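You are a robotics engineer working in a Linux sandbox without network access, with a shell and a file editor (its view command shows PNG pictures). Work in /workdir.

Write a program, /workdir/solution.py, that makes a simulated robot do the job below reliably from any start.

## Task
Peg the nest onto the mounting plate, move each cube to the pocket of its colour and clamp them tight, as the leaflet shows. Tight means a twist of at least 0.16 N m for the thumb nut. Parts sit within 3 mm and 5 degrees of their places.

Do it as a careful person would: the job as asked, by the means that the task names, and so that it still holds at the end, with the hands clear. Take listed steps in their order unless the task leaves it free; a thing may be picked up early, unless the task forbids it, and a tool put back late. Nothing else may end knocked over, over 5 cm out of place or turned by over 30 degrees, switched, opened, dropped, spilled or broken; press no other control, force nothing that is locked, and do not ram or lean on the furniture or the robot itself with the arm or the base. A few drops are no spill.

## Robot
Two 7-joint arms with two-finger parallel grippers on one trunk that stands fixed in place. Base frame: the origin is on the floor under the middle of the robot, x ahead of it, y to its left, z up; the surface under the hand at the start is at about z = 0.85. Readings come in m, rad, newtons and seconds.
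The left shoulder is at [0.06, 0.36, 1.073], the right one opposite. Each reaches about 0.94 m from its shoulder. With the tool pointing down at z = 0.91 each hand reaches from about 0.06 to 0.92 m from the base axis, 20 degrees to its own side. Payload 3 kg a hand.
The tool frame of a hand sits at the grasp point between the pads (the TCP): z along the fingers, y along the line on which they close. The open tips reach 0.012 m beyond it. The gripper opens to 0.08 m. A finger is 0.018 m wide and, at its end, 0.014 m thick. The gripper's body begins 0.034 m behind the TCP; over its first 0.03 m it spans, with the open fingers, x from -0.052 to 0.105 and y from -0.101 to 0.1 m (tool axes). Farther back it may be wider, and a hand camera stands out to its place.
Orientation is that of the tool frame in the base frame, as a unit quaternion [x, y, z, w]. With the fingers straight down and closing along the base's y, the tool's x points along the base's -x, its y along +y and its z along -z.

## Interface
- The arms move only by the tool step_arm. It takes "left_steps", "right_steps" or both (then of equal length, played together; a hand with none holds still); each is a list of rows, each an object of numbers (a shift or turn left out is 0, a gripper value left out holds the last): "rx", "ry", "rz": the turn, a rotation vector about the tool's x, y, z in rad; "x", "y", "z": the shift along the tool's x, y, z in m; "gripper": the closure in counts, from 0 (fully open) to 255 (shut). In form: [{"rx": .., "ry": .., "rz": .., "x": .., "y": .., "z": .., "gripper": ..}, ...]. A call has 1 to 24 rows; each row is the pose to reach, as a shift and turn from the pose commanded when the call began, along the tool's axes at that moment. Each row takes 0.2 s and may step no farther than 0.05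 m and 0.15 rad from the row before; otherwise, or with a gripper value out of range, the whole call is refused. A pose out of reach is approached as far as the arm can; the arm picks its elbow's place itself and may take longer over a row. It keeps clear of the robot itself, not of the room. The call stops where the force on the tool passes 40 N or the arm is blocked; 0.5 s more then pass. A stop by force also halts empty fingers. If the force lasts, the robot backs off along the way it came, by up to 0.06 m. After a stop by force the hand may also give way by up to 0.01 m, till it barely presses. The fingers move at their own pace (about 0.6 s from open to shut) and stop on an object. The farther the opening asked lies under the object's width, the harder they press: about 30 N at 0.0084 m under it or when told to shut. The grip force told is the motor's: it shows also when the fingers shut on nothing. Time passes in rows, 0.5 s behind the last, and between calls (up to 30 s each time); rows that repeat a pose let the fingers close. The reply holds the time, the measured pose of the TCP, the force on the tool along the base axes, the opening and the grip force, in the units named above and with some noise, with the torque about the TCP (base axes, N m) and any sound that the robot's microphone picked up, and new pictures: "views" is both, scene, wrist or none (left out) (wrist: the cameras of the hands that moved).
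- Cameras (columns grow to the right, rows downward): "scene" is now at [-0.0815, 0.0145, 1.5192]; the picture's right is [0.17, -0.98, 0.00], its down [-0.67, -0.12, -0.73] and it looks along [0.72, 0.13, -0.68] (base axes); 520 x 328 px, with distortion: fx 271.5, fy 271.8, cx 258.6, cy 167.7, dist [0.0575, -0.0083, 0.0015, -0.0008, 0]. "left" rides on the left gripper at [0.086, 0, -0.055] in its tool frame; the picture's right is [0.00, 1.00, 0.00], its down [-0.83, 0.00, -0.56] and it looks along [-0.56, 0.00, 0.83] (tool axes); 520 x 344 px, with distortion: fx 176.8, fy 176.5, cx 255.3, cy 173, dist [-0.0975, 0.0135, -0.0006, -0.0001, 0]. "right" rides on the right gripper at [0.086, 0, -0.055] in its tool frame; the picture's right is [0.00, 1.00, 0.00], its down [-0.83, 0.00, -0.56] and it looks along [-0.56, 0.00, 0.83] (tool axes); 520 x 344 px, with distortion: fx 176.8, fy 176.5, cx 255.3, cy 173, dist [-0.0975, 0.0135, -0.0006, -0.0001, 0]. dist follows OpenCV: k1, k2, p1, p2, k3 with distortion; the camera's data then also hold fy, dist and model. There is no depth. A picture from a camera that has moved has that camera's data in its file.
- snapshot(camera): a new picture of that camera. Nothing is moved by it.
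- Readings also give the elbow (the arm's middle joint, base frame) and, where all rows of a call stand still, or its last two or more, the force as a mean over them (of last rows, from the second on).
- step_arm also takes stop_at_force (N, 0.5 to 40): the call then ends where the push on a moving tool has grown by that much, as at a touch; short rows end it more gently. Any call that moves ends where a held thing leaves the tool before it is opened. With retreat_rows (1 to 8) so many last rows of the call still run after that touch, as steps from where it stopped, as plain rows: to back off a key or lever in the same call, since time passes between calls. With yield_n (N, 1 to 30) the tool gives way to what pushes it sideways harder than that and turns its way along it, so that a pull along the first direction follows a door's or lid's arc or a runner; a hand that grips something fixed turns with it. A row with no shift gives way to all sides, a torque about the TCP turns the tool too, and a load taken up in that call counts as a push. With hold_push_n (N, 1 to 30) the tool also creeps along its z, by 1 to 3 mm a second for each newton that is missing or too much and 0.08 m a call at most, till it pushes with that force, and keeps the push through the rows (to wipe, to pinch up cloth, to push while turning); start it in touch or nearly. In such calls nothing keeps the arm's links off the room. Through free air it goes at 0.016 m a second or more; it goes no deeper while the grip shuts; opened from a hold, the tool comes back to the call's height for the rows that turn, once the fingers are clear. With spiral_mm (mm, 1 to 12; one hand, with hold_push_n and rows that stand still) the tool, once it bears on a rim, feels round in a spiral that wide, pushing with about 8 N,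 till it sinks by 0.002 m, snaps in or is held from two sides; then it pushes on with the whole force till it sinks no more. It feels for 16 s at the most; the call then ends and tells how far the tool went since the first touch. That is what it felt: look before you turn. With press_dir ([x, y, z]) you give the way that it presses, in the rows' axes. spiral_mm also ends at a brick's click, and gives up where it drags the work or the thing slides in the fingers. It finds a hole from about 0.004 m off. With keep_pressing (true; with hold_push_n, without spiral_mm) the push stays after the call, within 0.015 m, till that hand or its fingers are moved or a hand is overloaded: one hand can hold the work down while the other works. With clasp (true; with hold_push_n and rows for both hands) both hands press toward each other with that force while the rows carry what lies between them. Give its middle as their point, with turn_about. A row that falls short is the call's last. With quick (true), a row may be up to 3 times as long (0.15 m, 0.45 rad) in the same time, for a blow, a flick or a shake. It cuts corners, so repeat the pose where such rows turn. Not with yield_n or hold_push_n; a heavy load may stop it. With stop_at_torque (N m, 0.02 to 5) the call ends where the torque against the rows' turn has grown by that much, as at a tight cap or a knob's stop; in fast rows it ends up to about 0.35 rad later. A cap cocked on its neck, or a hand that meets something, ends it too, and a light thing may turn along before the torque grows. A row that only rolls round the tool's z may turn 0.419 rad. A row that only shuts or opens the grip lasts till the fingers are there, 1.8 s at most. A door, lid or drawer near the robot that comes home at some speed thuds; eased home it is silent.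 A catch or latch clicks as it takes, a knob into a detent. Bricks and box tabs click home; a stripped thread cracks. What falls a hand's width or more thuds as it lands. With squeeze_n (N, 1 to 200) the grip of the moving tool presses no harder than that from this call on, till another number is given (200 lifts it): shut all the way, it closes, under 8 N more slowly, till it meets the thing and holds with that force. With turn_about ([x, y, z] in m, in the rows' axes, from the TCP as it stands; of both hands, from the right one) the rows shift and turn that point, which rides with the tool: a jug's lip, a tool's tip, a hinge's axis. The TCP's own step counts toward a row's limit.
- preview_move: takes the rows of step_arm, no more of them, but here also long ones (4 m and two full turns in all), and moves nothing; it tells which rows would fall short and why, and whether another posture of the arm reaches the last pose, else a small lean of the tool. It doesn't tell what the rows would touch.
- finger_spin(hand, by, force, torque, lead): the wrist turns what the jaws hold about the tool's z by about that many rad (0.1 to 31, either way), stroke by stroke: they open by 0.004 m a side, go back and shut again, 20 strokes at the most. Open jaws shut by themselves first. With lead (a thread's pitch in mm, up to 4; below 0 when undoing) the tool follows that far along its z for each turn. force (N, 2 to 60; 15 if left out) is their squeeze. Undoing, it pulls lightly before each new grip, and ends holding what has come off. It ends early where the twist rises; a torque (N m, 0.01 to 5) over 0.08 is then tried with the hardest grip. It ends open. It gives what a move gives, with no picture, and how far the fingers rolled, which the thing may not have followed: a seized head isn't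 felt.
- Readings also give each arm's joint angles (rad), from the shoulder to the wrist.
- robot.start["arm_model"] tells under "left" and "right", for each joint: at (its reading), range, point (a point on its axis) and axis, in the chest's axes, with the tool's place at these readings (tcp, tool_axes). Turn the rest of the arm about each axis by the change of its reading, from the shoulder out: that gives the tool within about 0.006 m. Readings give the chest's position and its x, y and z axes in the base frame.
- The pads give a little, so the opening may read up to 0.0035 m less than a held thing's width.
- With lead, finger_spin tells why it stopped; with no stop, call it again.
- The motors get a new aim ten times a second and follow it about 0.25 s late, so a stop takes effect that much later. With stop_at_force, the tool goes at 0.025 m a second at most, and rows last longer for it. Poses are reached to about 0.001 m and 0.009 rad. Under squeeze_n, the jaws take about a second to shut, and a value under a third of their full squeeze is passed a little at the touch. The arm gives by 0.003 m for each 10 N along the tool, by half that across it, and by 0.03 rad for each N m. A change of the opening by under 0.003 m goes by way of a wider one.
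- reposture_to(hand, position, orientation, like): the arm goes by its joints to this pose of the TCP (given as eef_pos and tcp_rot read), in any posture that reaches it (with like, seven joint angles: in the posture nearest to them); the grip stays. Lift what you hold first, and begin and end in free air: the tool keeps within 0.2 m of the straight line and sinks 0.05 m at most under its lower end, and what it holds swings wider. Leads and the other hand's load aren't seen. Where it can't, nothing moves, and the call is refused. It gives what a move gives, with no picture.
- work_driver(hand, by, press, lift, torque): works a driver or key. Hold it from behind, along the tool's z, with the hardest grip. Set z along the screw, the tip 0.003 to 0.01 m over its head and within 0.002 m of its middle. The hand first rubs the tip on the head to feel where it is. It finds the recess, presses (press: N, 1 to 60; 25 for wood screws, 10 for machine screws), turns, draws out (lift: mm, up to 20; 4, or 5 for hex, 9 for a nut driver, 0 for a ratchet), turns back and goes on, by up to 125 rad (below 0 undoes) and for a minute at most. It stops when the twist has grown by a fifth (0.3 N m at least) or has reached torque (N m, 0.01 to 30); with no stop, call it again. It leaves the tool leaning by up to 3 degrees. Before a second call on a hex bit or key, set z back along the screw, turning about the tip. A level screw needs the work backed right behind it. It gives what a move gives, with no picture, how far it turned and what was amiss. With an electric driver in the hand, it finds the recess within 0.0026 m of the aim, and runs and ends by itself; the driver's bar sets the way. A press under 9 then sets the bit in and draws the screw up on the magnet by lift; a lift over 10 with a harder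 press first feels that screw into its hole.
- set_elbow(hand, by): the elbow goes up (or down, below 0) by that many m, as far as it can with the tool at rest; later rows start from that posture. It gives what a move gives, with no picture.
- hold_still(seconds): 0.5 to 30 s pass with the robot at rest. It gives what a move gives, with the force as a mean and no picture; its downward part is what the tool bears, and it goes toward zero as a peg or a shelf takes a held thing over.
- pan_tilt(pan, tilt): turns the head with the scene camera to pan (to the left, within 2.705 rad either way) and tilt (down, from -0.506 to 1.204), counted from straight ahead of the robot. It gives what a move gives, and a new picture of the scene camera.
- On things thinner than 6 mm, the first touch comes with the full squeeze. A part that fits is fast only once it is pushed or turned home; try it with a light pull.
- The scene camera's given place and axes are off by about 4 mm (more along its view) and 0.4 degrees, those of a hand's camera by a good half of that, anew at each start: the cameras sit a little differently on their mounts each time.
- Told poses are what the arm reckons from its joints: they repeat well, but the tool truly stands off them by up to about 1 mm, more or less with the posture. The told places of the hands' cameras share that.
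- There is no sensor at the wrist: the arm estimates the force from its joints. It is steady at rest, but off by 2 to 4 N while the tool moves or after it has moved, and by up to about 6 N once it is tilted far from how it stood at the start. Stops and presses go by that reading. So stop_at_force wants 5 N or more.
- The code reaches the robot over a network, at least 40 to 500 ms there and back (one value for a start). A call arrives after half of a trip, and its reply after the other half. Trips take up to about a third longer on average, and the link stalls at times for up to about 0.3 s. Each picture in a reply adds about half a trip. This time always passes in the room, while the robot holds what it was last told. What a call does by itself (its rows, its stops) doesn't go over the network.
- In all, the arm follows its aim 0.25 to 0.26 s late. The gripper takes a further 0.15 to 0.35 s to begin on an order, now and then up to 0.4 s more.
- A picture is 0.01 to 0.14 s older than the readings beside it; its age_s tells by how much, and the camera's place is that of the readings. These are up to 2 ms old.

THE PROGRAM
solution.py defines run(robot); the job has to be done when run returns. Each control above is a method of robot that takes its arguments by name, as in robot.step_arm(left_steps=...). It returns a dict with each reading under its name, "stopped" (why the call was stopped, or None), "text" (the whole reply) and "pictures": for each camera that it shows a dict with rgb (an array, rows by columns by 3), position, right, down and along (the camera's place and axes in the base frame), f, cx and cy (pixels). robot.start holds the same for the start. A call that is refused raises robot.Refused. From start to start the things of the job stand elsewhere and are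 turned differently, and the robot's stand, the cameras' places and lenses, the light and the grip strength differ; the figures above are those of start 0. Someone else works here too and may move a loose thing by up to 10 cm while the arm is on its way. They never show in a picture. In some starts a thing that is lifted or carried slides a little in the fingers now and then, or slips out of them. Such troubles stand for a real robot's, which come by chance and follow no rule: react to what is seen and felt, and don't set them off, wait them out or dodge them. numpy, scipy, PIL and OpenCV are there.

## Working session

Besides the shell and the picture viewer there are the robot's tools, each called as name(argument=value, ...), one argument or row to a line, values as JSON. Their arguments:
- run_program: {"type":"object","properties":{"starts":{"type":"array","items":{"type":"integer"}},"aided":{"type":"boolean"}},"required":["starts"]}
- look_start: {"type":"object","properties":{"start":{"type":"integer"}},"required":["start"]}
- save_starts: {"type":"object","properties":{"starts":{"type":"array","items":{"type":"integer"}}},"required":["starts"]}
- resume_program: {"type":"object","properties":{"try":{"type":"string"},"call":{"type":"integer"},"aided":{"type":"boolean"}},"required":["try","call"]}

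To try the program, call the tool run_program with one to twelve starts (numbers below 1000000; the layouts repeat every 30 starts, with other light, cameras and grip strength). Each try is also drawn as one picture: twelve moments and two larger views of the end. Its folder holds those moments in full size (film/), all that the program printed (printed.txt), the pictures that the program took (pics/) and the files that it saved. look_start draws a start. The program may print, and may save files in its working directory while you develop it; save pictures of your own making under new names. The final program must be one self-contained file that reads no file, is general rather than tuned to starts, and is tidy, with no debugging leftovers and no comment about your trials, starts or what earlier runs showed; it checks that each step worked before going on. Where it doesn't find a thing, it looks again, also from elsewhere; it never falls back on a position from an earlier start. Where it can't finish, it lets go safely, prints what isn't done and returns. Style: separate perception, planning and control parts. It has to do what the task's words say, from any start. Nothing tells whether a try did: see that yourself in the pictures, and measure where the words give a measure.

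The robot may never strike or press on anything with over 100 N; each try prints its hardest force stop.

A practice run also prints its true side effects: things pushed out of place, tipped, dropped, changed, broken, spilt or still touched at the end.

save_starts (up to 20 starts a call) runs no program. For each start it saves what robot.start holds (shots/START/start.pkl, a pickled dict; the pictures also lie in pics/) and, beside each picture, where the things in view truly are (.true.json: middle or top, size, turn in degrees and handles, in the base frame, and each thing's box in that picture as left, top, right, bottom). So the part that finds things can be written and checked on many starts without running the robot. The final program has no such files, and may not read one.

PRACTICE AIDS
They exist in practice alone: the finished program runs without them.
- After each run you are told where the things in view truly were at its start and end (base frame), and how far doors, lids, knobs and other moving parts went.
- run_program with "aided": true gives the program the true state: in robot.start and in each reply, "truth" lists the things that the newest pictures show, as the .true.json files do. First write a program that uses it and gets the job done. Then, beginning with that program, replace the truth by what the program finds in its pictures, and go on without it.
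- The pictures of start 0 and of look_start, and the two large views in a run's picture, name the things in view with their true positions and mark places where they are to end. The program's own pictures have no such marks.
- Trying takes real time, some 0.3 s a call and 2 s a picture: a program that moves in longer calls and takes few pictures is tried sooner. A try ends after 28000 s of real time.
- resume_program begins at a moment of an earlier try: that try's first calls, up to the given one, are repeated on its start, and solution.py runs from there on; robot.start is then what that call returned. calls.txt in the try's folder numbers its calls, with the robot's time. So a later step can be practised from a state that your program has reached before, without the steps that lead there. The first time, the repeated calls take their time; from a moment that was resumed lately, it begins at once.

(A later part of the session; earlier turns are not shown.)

View /workdir/tmp/m6.png

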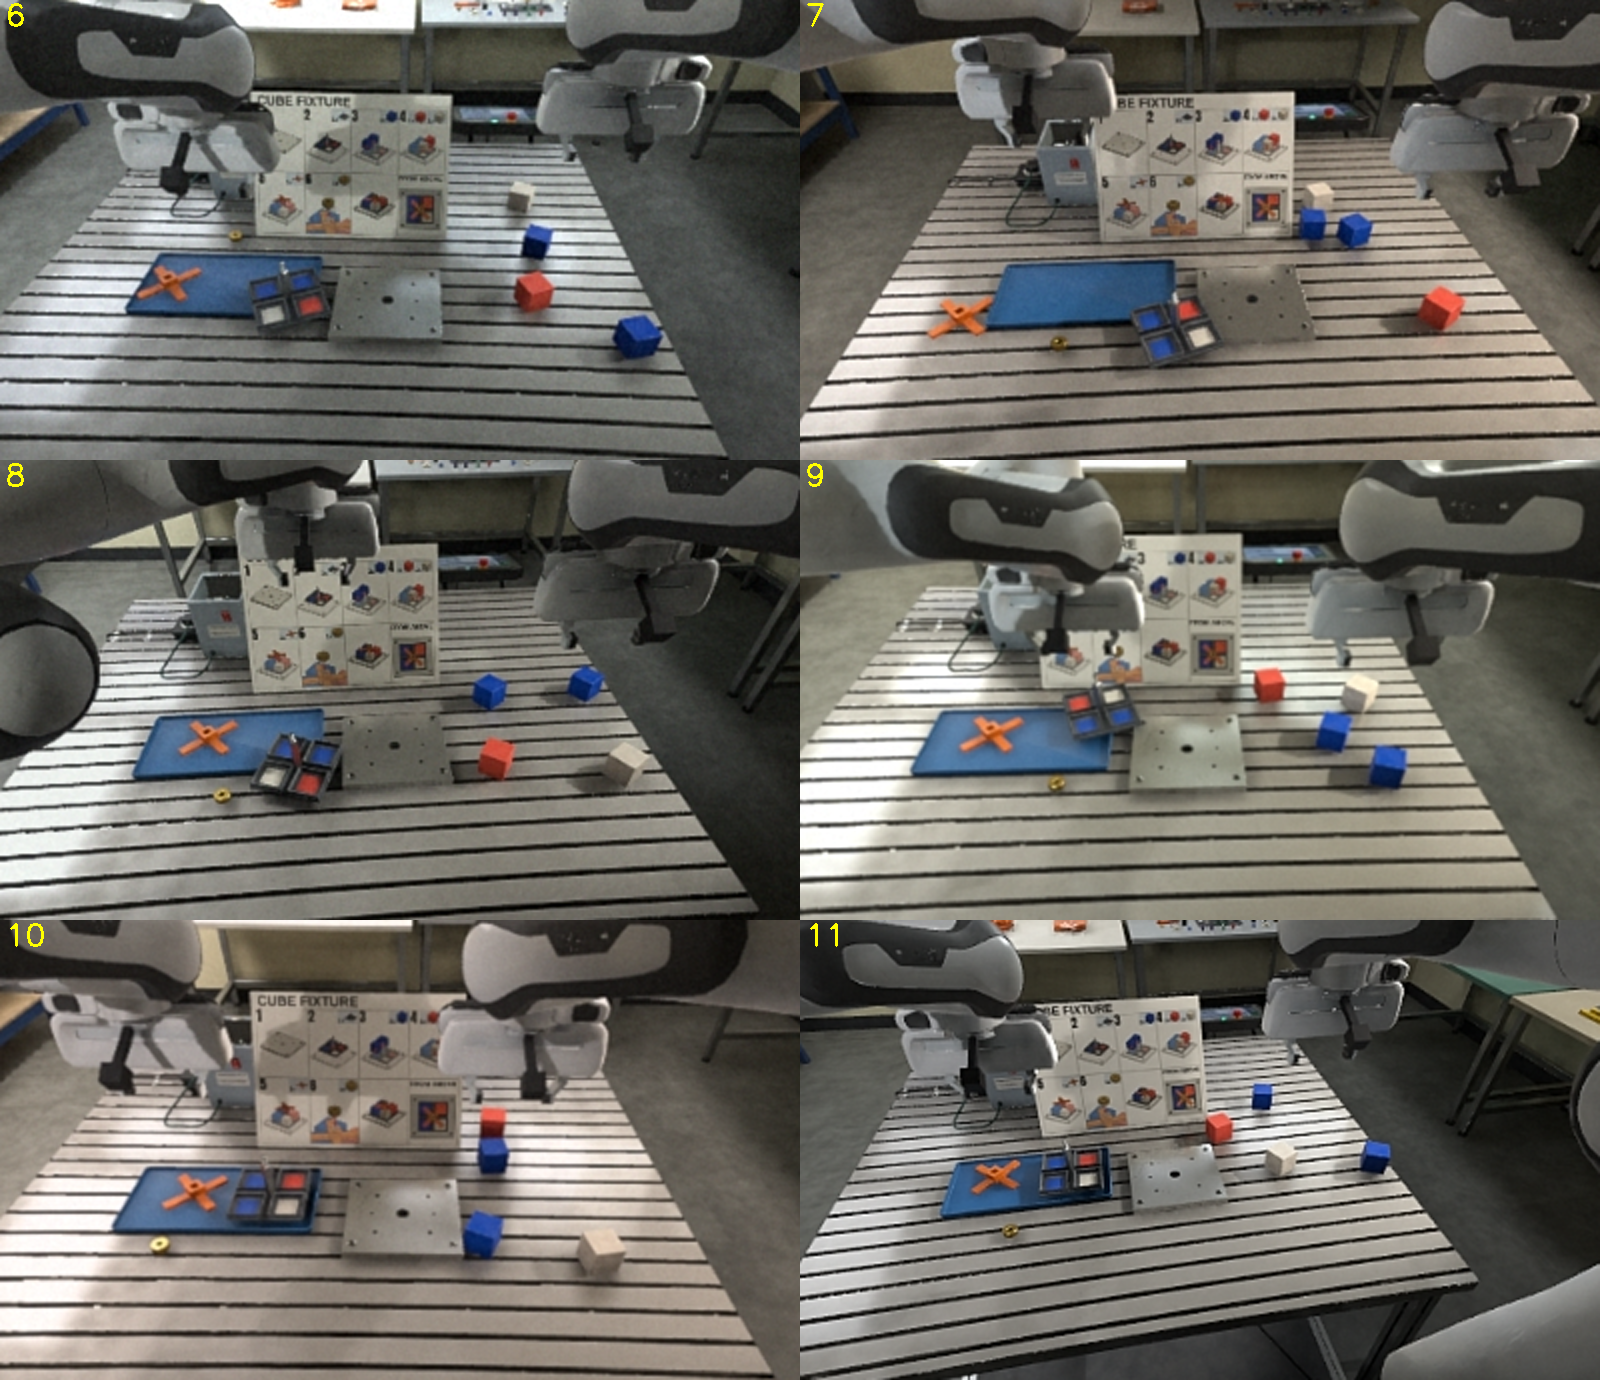

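```bash
cd /workdir && python3 - <<'E'
import pickle,cv2,numpy as np,json
ims=[]
for s in range(12,30):
    d=pickle.load(open(f'shots/{s}/start.pkl','rb'))
    im=d['pictures']['scene']['rgb'][70:230,110:430,::-1]
    im=cv2.resize(im,None,fx=1.7,fy=1.7,interpolation=cv2.INTER_CUBIC)
    cv2.putText(im,str(s),(5,25),0,1,(0,255,255),2)
    ims.append(im)
cv2.imwrite(f'tmp/m.png',np.vstack([np.hstack(ims[i:i+3]) for i in range(0,18,3)]))
E
ls runs/* 
```

```text
pics
```

View /workdir/tmp/m.png

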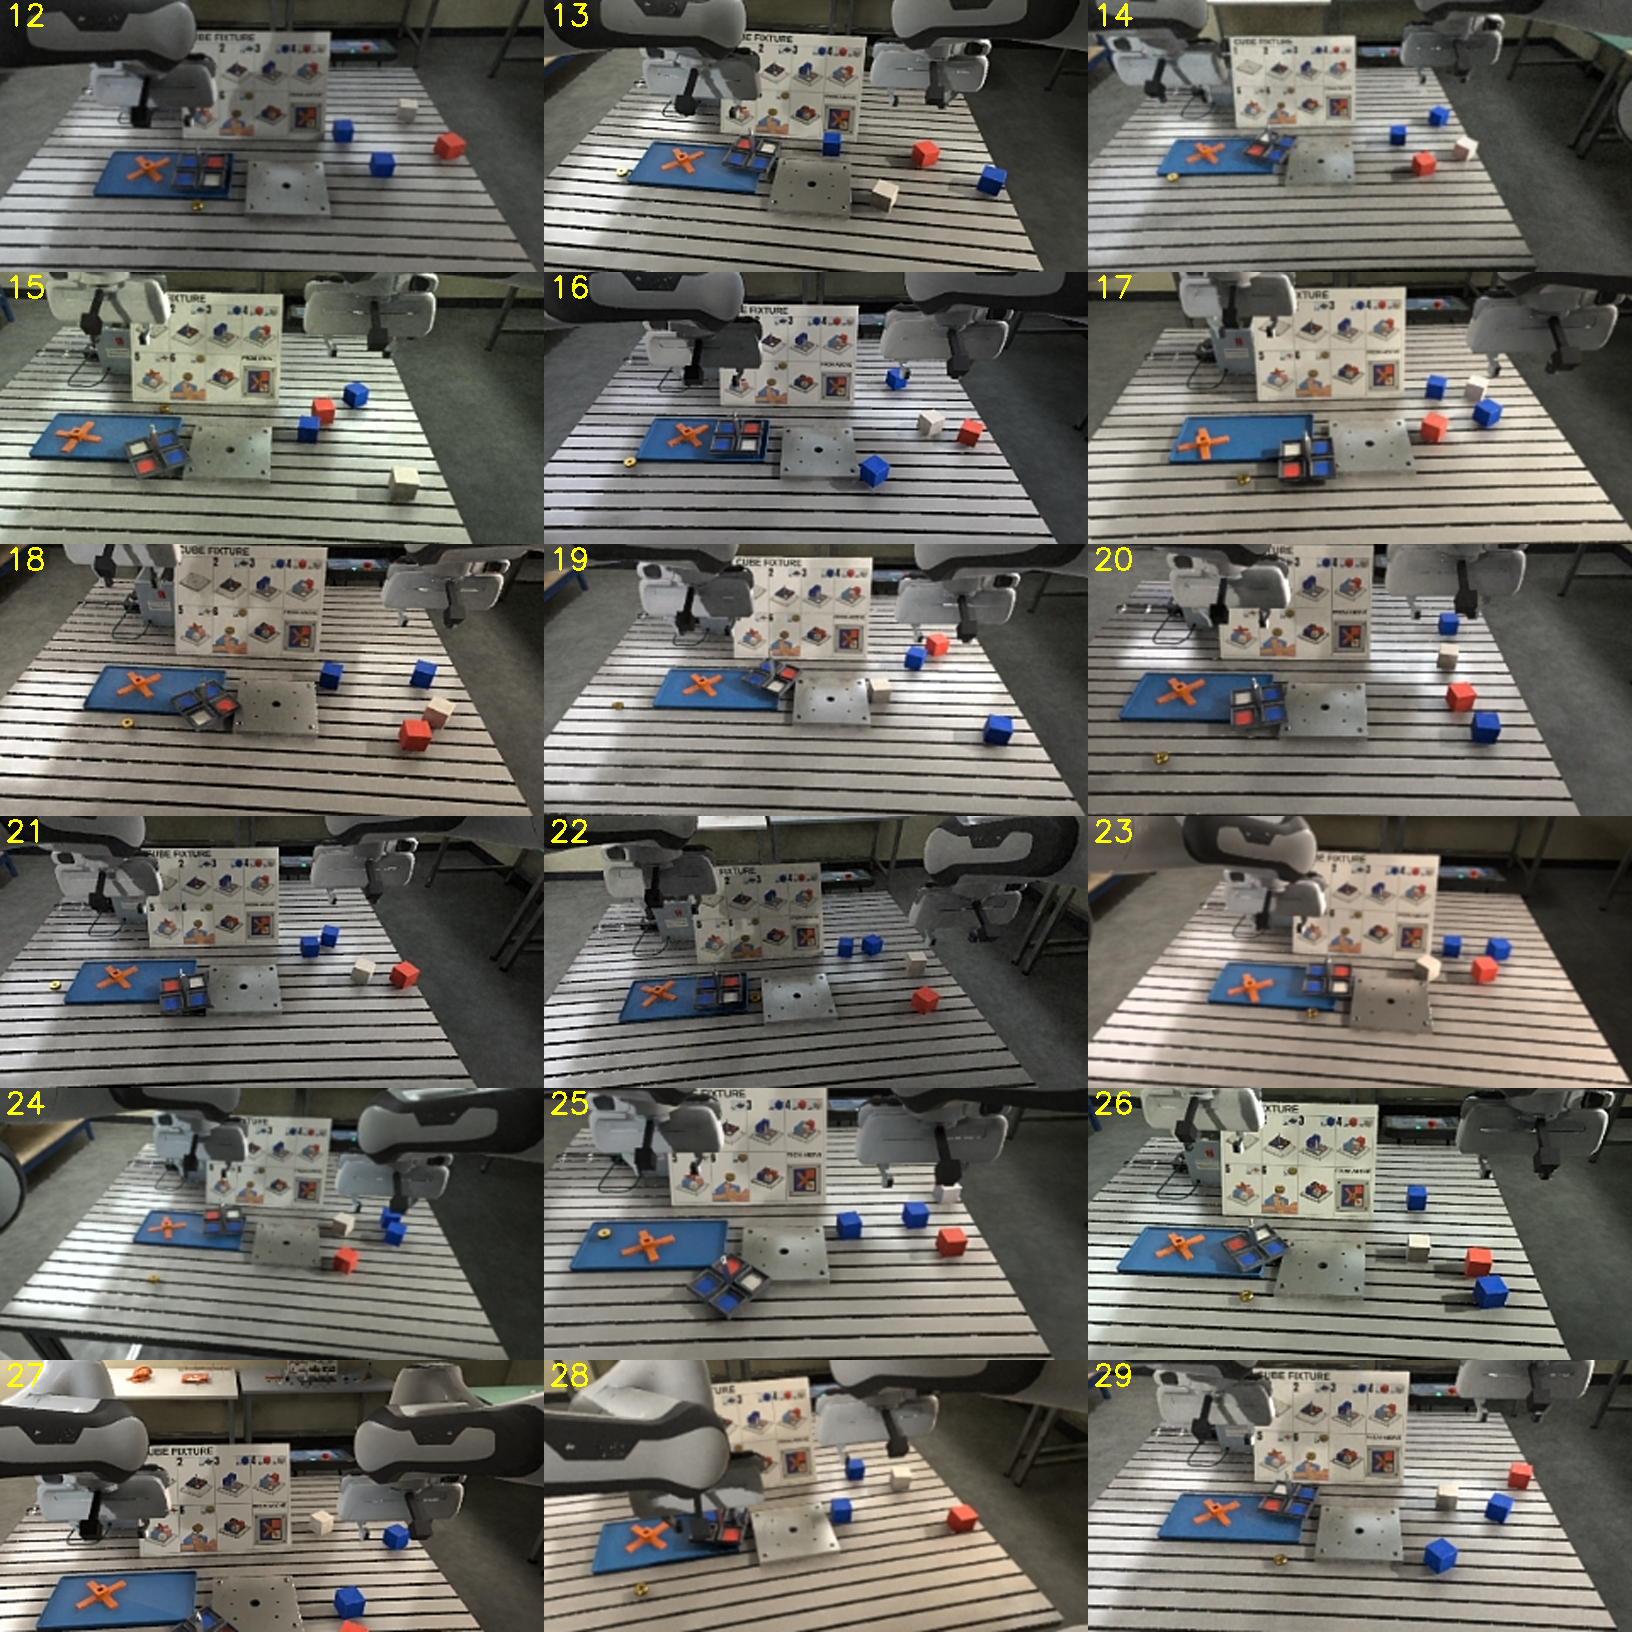

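```bash
cd /workdir && mkdir -p dev && cat > dev/lib0.py <<'E'
import math, pickle
import numpy as np, cv2
from scipy.spatial.transform import Rotation as Rot
np.set_printoptions(precision=4, suppress=True, linewidth=160)
DOWN = np.diag([-1.0, 1.0, -1.0])
def rz(a): return Rot.from_rotvec([0,0,a]).as_matrix()
def down(yaw=0.0, pitch=0.0):
    return rz(yaw) @ DOWN @ Rot.from_rotvec([0,pitch,0]).as_matrix()
CAM=np.array([0.086,0,-0.055]); ALONG=np.array([-0.5635,0,0.826])
class Bot:
    def __init__(s, robot):
        s.r=robot; s.last=robot.start; s.n=0
    def pose(s,h):
        return np.array(s.last[h+'_eef_pos']), Rot.from_quat(s.last[h+'_tcp_rot']).as_matrix()
    def call(s,name,**k):
        s.last=getattr(s.r,name)(**k)
        if s.last['stopped']: print('  STOP',name,s.last['stopped'])
        return s.last
    def rows(s,h,p,R,step=0.04,turn=0.14,grip=None):
        p0,R0=s.pose(h)
        d=R0.T@(np.array(p)-p0); w=Rot.from_matrix(R0.T@R).as_rotvec()
        n=max(1,int(math.ceil(max(np.linalg.norm(d)/step,np.linalg.norm(w)/turn))))
        out=[]
        for i in range(1,min(n,24)+1):
            r=dict(zip(('x','y','z','rx','ry','rz'),map(float,np.r_[d,w]*i/n)))
            if grip is not None: r['gripper']=grip
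            out.append(r)
        return out,n>24
    def move(s,h,p,R=None,step=0.04,turn=0.14,grip=None,**k):
        if R is None: R=s.pose(h)[1]
        for _ in range(4):
            rows,more=s.rows(h,p,R,step,turn,grip)
            s.call('step_arm',**{h+'_steps':rows},**k)
            if not more or s.last['stopped']: break
        q,Q=s.pose(h)
        print(f"move {h} t={s.last['time_s']:.1f}",q,'err',(q-p)*1000,np.degrees(Rot.from_matrix(Q@R.T).as_rotvec()),'F',s.last[h+'_force'],'gap',s.last[h+'_finger_gap'])
        return s.last
    def grip(s,h,v,**k):
        s.call('step_arm',**{h+'_steps':[{'gripper':v}]},**k)
        print('grip',h,s.last[h+'_finger_gap'],s.last[h+'_grasp_force'],s.last[h+'_force'])
    def snap(s,c,name=None):
        r=s.r.snapshot(camera=c)
        p=r['pictures'][c]
        s.n+=1
        pickle.dump(dict(pic=p,truth=r.get('truth'),last={k:v for k,v in s.last.items() if k!='pictures'}),open(f'{name or s.n}.pkl','wb'))
        return r
    def look(s,h,target,dist,yaw=0.0,pitch=0.0,name=None):
        R=down(yaw,pitch)
        p=np.array(target)-R@(ALONG*dist+CAM)
        s.move(h,p,R)
        return s.snap(h,name)
def thing(tr,name):
    tr=tr['things'] if isinstance(tr,dict) else tr
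    return [t for t in tr if t['name']==name]
E
cat > dev/e1.py <<'E'
def run(robot):
    b=Bot(robot)
    print(robot.start['truth'])
    b.move('right',[0.55,-0.4,1.15],down())
    b.move('left',[0.55,0.3,1.15],down())
    # leaflet
    for y,z in ((0.14,0.98),):
        r=b.look('left',[0.88,y,z],0.27,0,-0.6,'leaf')
    print(r['text'])
    for i,(y,z) in enumerate(((0.24,1.04),(0.04,1.04),(0.04,0.93),(0.24,0.93))):
        r=b.look('left',[0.88+(z-0.98)*0.5,y,z],0.17,0,-0.5,f'leaf{i}')
    b.move('left',[0.6,0.3,1.1],down())
    r=b.look('left',[0.66,0.27,0.87],0.22,0,0,'nest0')
    print(r.get('truth'))
    r=b.look('left',[0.66,0.27,0.87],0.2,0,0.5,'nest1')
    r=b.look('left',[0.66,0.27,0.90],0.2,0,-0.5,'nest2')
    r=b.look('left',[0.66,0.06,0.86],0.2,0,0.5,'plate1')
    print(r.get('truth'))
    r=b.look('left',[0.66,0.06,0.86],0.16,0,0,'plate0')
    b.move('left',[0.6,0.3,1.1],down())
    r=b.look('left',[0.675,0.415,0.864],0.15,0,0,'clamp0')
    r=b.look('left',[0.675,0.415,0.864],0.14,0,0.4,'clamp1')
    b.move('left',[0.6,0.3,1.1],down())
E
cat dev/lib0.py dev/e1.py > solution.py
```

```text
(no output)
```

run_program(
  starts=[5],
  aided=true,
)

```text
start 5: the program ran to its end; ended at 43 s after 29 calls; force stops 0; side effects: none; picture: runs/004_start5/film.png
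truly, at the start (base frame, m): cube nest middle [0.66, 0.273, 0.905], turned -90.0 degrees; blue cube middle [0.85, -0.351, 0.875], turned 56.0 degrees; white cube middle [0.908, -0.192, 0.875], turned -83.0 degrees; red cube middle [0.778, -0.142, 0.875], turned 107.0 degrees; blue cube middle [0.579, -0.11, 0.875], turned -50.0 degrees; cross clamp middle [0.675, 0.415, 0.864], turned -48.0 degrees; thumb nut middle [0.643, 0.174, 0.858], turned -177.0 degrees; nest kit tray middle [0.66, 0.36, 0.857], turned -90.0 degrees
truly, at the end (base frame, m): cube nest middle [0.66, 0.273, 0.905], turned -90.0 degrees; blue cube middle [0.85, -0.351, 0.875], turned 56.0 degrees; white cube middle [0.908, -0.192, 0.875], turned -83.0 degrees; red cube middle [0.778, -0.142, 0.875], turned 107.0 degrees; blue cube middle [0.579, -0.11, 0.875], turned -50.0 degrees; cross clamp middle [0.675, 0.415, 0.864], turned -48.0 degrees; thumb nut middle [0.643, 0.174, 0.858], turned -177.0 degrees; nest kit tray middle [0.66, 0.36, 0.857], turned -90.0 degrees; cube fixture leaflet middle [0.92, 0.14, 0.983], turned -90.0 degrees
truly, parts that move: feeder power switch turns from -12 (shut) to 12 (open) degrees: -12 at the start, -12 to -12 on the way, -12 at the end; hopper lid turns from 0 (shut) to 110 (open) degrees: -0 at the start, -0 to -0 on the way, -0 at the end
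83], 'size': [0.42, 0.193, 0.265], 'yaw': -90.0, 'tilt': 0, 'foot_top_z': [0.85, 1.115]}, {'name': 'feeder cord', 'centre': [0.955, 0.53, 0.864], 'corners': [[0.897, 0.495, 0.853], [0.966, 0.463, 0.87], [1.072, 0.539, 0.891], [0.905, 0.568, 0.854]], 'top_z': 0.891}]
move left t=22.7 [0.6891 0.2704 0.9792] err [-0.3012  0.4    -0.3103] [-0.2504  0.0637 -0.0543] F [-1.4, 3.4, 0.1] gap 0.0801
move left t=25.7 [0.5838 0.2699 0.9846] err [ 0.0641 -0.1     0.6911] [ 0.1676 -0.1746 -0.1936] F [-0.3, -0.5, -0.1] gap 0.0801
move left t=29.4 [0.6904 0.0604 0.9696] err [0.9988 0.4    0.0897] [-0.0543  0.1746  0.2503] F [-2.7, 1.2, 0.5] gap 0.0801
[{'name': 'cube nest', 'centre': [0.66, 0.273, 0.905], 'size': [0.132, 0.132, 0.101], 'yaw': -90.0, 'tilt': 0, 'foot_top_z': [0.854, 0.955]}, {'name': 'blue cube', 'centre': [0.85, -0.351, 0.875], 'size': [0.05, 0.05, 0.05], 'yaw': 56.0, 'tilt': 0, 'foot_top_z': [0.85, 0.9]}, {'name': 'white cube', 'centre': [0.908, -0.192, 0.875], 'size': [0.05, 0.05, 0.05], 'yaw': -83.0, 'tilt': 0, 'foot_top_z': [0.85, 0.9]}, {'name': 'red cube', 'centre': [0.778, -0.142, 0.875], 'size': [0.05, 0.05, 0.05], 'yaw': 107.0, 'tilt': 0, 'foot_top_z': [0.85, 0.9]}, {'name': 'blue cube', 'centre': [0.579, -0.11, 0.875], 'size': [0.05, 0.05, 0.05], 'yaw': -50.0, 'tilt': 0, 'foot_top_z': [0.85, 0.9]}, {'name': 'cross clamp', 'centre': [0.675, 0.415, 0.864], 'size': [0.12, 0.12, 0.02], 'yaw': -48.0, 'tilt': 0, 'foot_top_z': [0.854, 0.874]}, {'name': 'thumb nut', 'centre': [0.643, 0.174, 0.858], 'size': [0.028, 0.027, 0.016], 'yaw': -177.0, 'tilt': 0, 'foot_top_z': [0.85, 0.866]}, {'name': 'cube fixture leaflet', 'centre': [0.92, 0.14, 0.983], 'size': [0.42, 0.193, 0.265], 'yaw': -90.0, 'tilt': 0, 'foot_top_z': [0.85, 1.115]}, {'name': 'nest kit tray', 'centre': [0.66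, 0.36, 0.857], 'size': [0.34, 0.17, 0.014], 'yaw': -90.0, 'tilt': 0, 'foot_top_z': [0.85, 0.864]}]
move left t=31.9 [0.6557 0.0599 0.9368] err [-0.14 -0.1  -0.36] [ 0.2292  0.1146 -0.1146] F [0.7, 0.9, 1.0] gap 0.0801
move left t=35.0 [0.5991 0.3009 1.0988] err [-0.9  0.9 -1.2] [-0.4584 -0.3438  0.1146] F [-0.7, 1.5, -1.1] gap 0.0801
move left t=37.1 [0.6764 0.4157 0.933 ] err [-0.075  0.7    0.1  ] [0.2292 0.3438 0.    ] F [-0.4, 1.0, -0.3] gap 0.0801
move left t=39.9 [0.7053 0.4149 0.9165] err [ 0.1369 -0.1    -0.5844] [ 0.1123 -0.3209 -0.0228] F [0.2, 1.6, 0.0] gap 0.0801
move left t=42.8 [0.5992 0.301  1.1012] err [-0.8  1.   1.2] [0.     0.1146 0.    ] F [0.3, 1.3, 0.2] gap 0.0801
```

```bash
cd /workdir && ls runs/004_start5 runs/004_start5/*/; cat runs/004_start5/calls.txt | head -12; grep -v "^\[{" runs/004_start5/printed.txt | cut -c1-250 | head -60
cat > dev/mo.py <<'E'
import sys,pickle,cv2,numpy as np
# usage: mo.py out scale cols files...
out,sc,cols=sys.argv[1],float(sys.argv[2]),int(sys.argv[3])
ims=[]
for f in sys.argv[4:]:
    crop=None
    if '@' in f: f,c=f.split('@'); crop=list(map(int,c.split(',')))
    if f.endswith('.pkl'): im=pickle.load(open(f,'rb'))['pic']['rgb'][:,:,::-1]
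    else: im=cv2.imread(f)
    if crop: im=im[crop[1]:crop[3],crop[0]:crop[2]]
    im=cv2.resize(im,None,fx=sc,fy=sc,interpolation=cv2.INTER_CUBIC)
    cv2.putText(im,f.split('/')[-1][:-4],(5,18),0,0.6,(0,255,255),2)
    ims.append(im)
H=max(i.shape[0] for i in ims);W=max(i.shape[1] for i in ims)
ims=[cv2.copyMakeBorder(i,0,H-i.shape[0],0,W-i.shape[1],0) for i in ims]
while len(ims)%cols: ims.append(np.zeros_like(ims[0]))
cv2.imwrite(out,np.vstack([np.hstack(ims[i:i+cols]) for i in range(0,len(ims),cols)]))
E
R=runs/004_start5; python3 dev/mo.py tmp/a.png 1.7 2 $R/leaf0.pkl $R/leaf1.pkl $R/leaf2.pkl $R/leaf3.pkl; python3 -c "
import cv2; cv2.imwrite('tmp/a.png',cv2.imread('tmp/a.png')[::-1,::-1])"
```

```text
runs/004_start5:
calls.txt
clamp0.pkl
clamp1.pkl
film
film.png
leaf.pkl
leaf0.pkl
leaf1.pkl
leaf2.pkl
leaf3.pkl
nest0.pkl
nest1.pkl
nest2.pkl
pics
plate0.pkl
plate1.pkl
printed.txt
solution.py

runs/004_start5/film/:
00_0s.png
01_6s.png
02_6s.png
03_11s.png
04_17s.png
05_23s.png
06_23s.png
07_29s.png
08_35s.png
09_40s.png
10_40s.png
11_43s.png

runs/004_start5/pics/:
000_left.json
000_left.png
000_right.json
000_right.png
000_scene.json
000_scene.png
005_left.json
005_left.png
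007_left.json
007_left.png
010_left.json
010_left.png
012_left.json
012_left.png
014_left.json
014_left.png
018_left.json
018_left.png
021_left.json
021_left.png
023_left.json
023_left.png
026_left.json
026_left.png
028_left.json
028_left.png
032_left.json
032_left.png
034_left.json
034_left.png
1 2.2 s step_arm
2 3.6 s step_arm
3 6.0 s step_arm
4 6.3 s snapshot
5 8.4 s step_arm
6 8.8 s snapshot
7 11.4 s step_arm
8 11.8 s snapshot
9 13.7 s step_arm
10 14.0 s snapshot
11 16.1 s step_arm
12 16.6 s snapshot
move right t=2.2 [ 0.5499 -0.4     1.1505] err [-0.1  0.   0.5] [0.1146 0.     0.1146] F [1.7, 1.0, 1.5] gap 0.0801
move left t=3.6 [0.5496 0.2998 1.1501] err [-0.4 -0.2  0.1] [-0.1146  0.1146  0.    ] F [-2.4, 0.0, 0.2] gap 0.0801
move left t=6.0 [0.7301 0.14   1.0808] err [-0.4369  0.     -0.5246] [ 0.1851 -0.0639  0.1772] F [-1.1, 2.2, 0.4] gap 0.0801
taken
move left t=8.4 [0.8611 0.24   1.1102] err [ 0.6485  0.     -0.0671] [-0.1653 -0.0637 -0.2787] F [-1.9, 0.8, 1.0] gap 0.0801
move left t=11.4 [0.8611 0.0396 1.1097] err [ 0.6485 -0.4    -0.5671] [-0.0567  0.0473  0.2221] F [-1.0, -1.3, 0.7] gap 0.0801
move left t=13.7 [0.806  0.0413 1.0013] err [0.5485 1.3    1.0329] [ 0.0284 -0.3142 -0.1111] F [0.4, 1.4, 1.7] gap 0.0801
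move left t=16.1 [0.805  0.238  0.9998] err [-0.4515 -2.     -0.4671] [-0.137   0.1584 -0.3899] F [-2.0, 2.5, 0.0] gap 0.0801
move left t=18.8 [0.5996 0.2994 1.1014] err [-0.4 -0.6  1.4] [ 0.2292 -0.3438  0.4584] F [-0.4, 0.5, 1.0] gap 0.0801
move left t=20.3 [0.6215 0.2695 0.9962] err [-0.53 -0.5  -0.52] [0.2292 0.4584 0.    ] F [-0.1, 1.7, -0.6] gap 0.0801
move left t=22.7 [0.6891 0.2704 0.9792] err [-0.3012  0.4    -0.3103] [-0.2504  0.0637 -0.0543] F [-1.4, 3.4, 0.1] gap 0.0801
move left t=25.7 [0.5838 0.2699 0.9846] err [ 0.0641 -0.1     0.6911] [ 0.1676 -0.1746 -0.1936] F [-0.3, -0.5, -0.1] gap 0.0801
move left t=29.4 [0.6904 0.0604 0.9696] err [0.9988 0.4    0.0897] [-0.0543  0.1746  0.2503] F [-2.7, 1.2, 0.5] gap 0.0801
move left t=31.9 [0.6557 0.0599 0.9368] err [-0.14 -0.1  -0.36] [ 0.2292  0.1146 -0.1146] F [0.7, 0.9, 1.0] gap 0.0801
move left t=35.0 [0.5991 0.3009 1.0988] err [-0.9  0.9 -1.2] [-0.4584 -0.3438  0.1146] F [-0.7, 1.5, -1.1] gap 0.0801
move left t=37.1 [0.6764 0.4157 0.933 ] err [-0.075  0.7    0.1  ] [0.2292 0.3438 0.    ] F [-0.4, 1.0, -0.3] gap 0.0801
move left t=39.9 [0.7053 0.4149 0.9165] err [ 0.1369 -0.1    -0.5844] [ 0.1123 -0.3209 -0.0228] F [0.2, 1.6, 0.0] gap 0.0801
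move left t=42.8 [0.5992 0.301  1.1012] err [-0.8  1.   1.2] [0.     0.1146 0.    ] F [0.3, 1.3, 0.2] gap 0.0801
```

View /workdir/tmp/a.png

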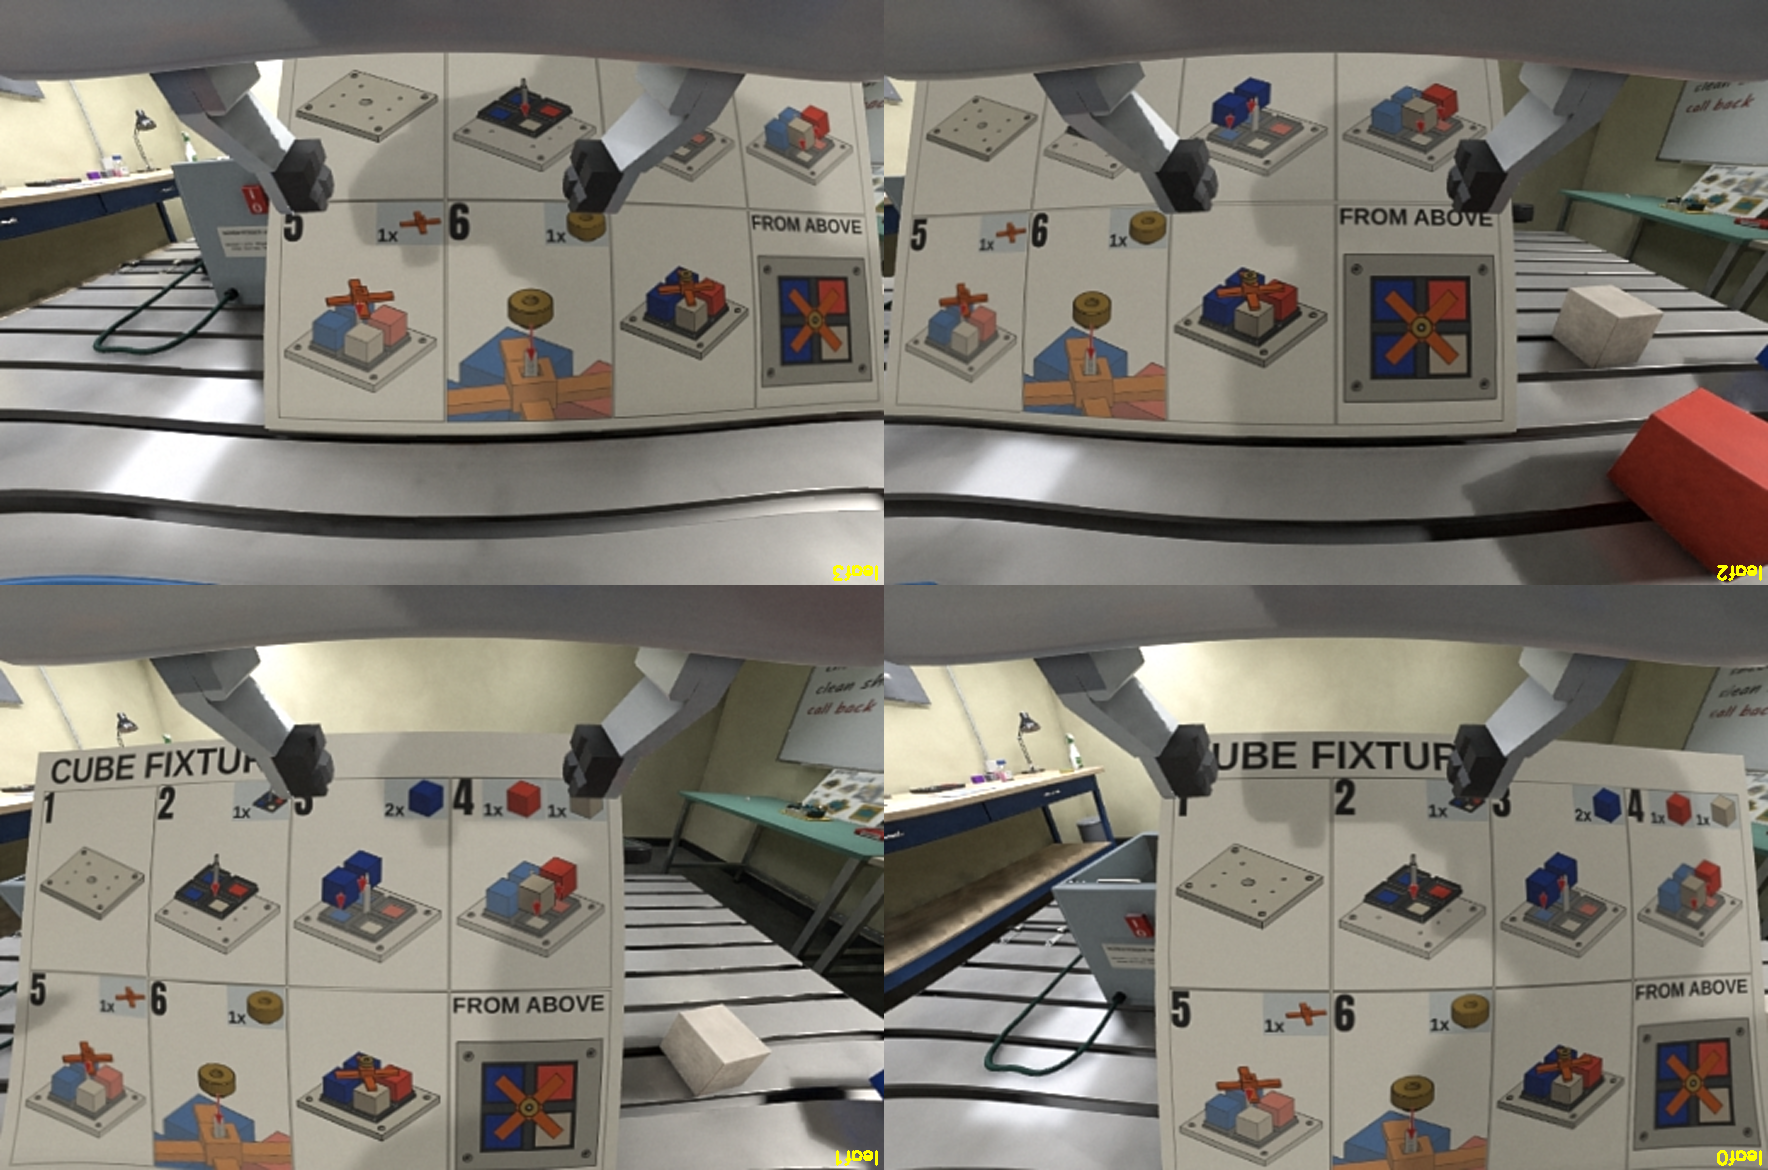

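```bash
cd /workdir && R=runs/004_start5; python3 dev/mo.py tmp/a.png 2.4 2 $R/nest0.pkl@100,40,420,300 $R/nest1.pkl@100,40,420,300 $R/nest2.pkl@100,40,420,300 $R/plate1.pkl@100,40,420,300 $R/clamp0.pkl@100,40,420,300 $R/clamp1.pkl@100,40,420,300
```

```text
(no output)
```

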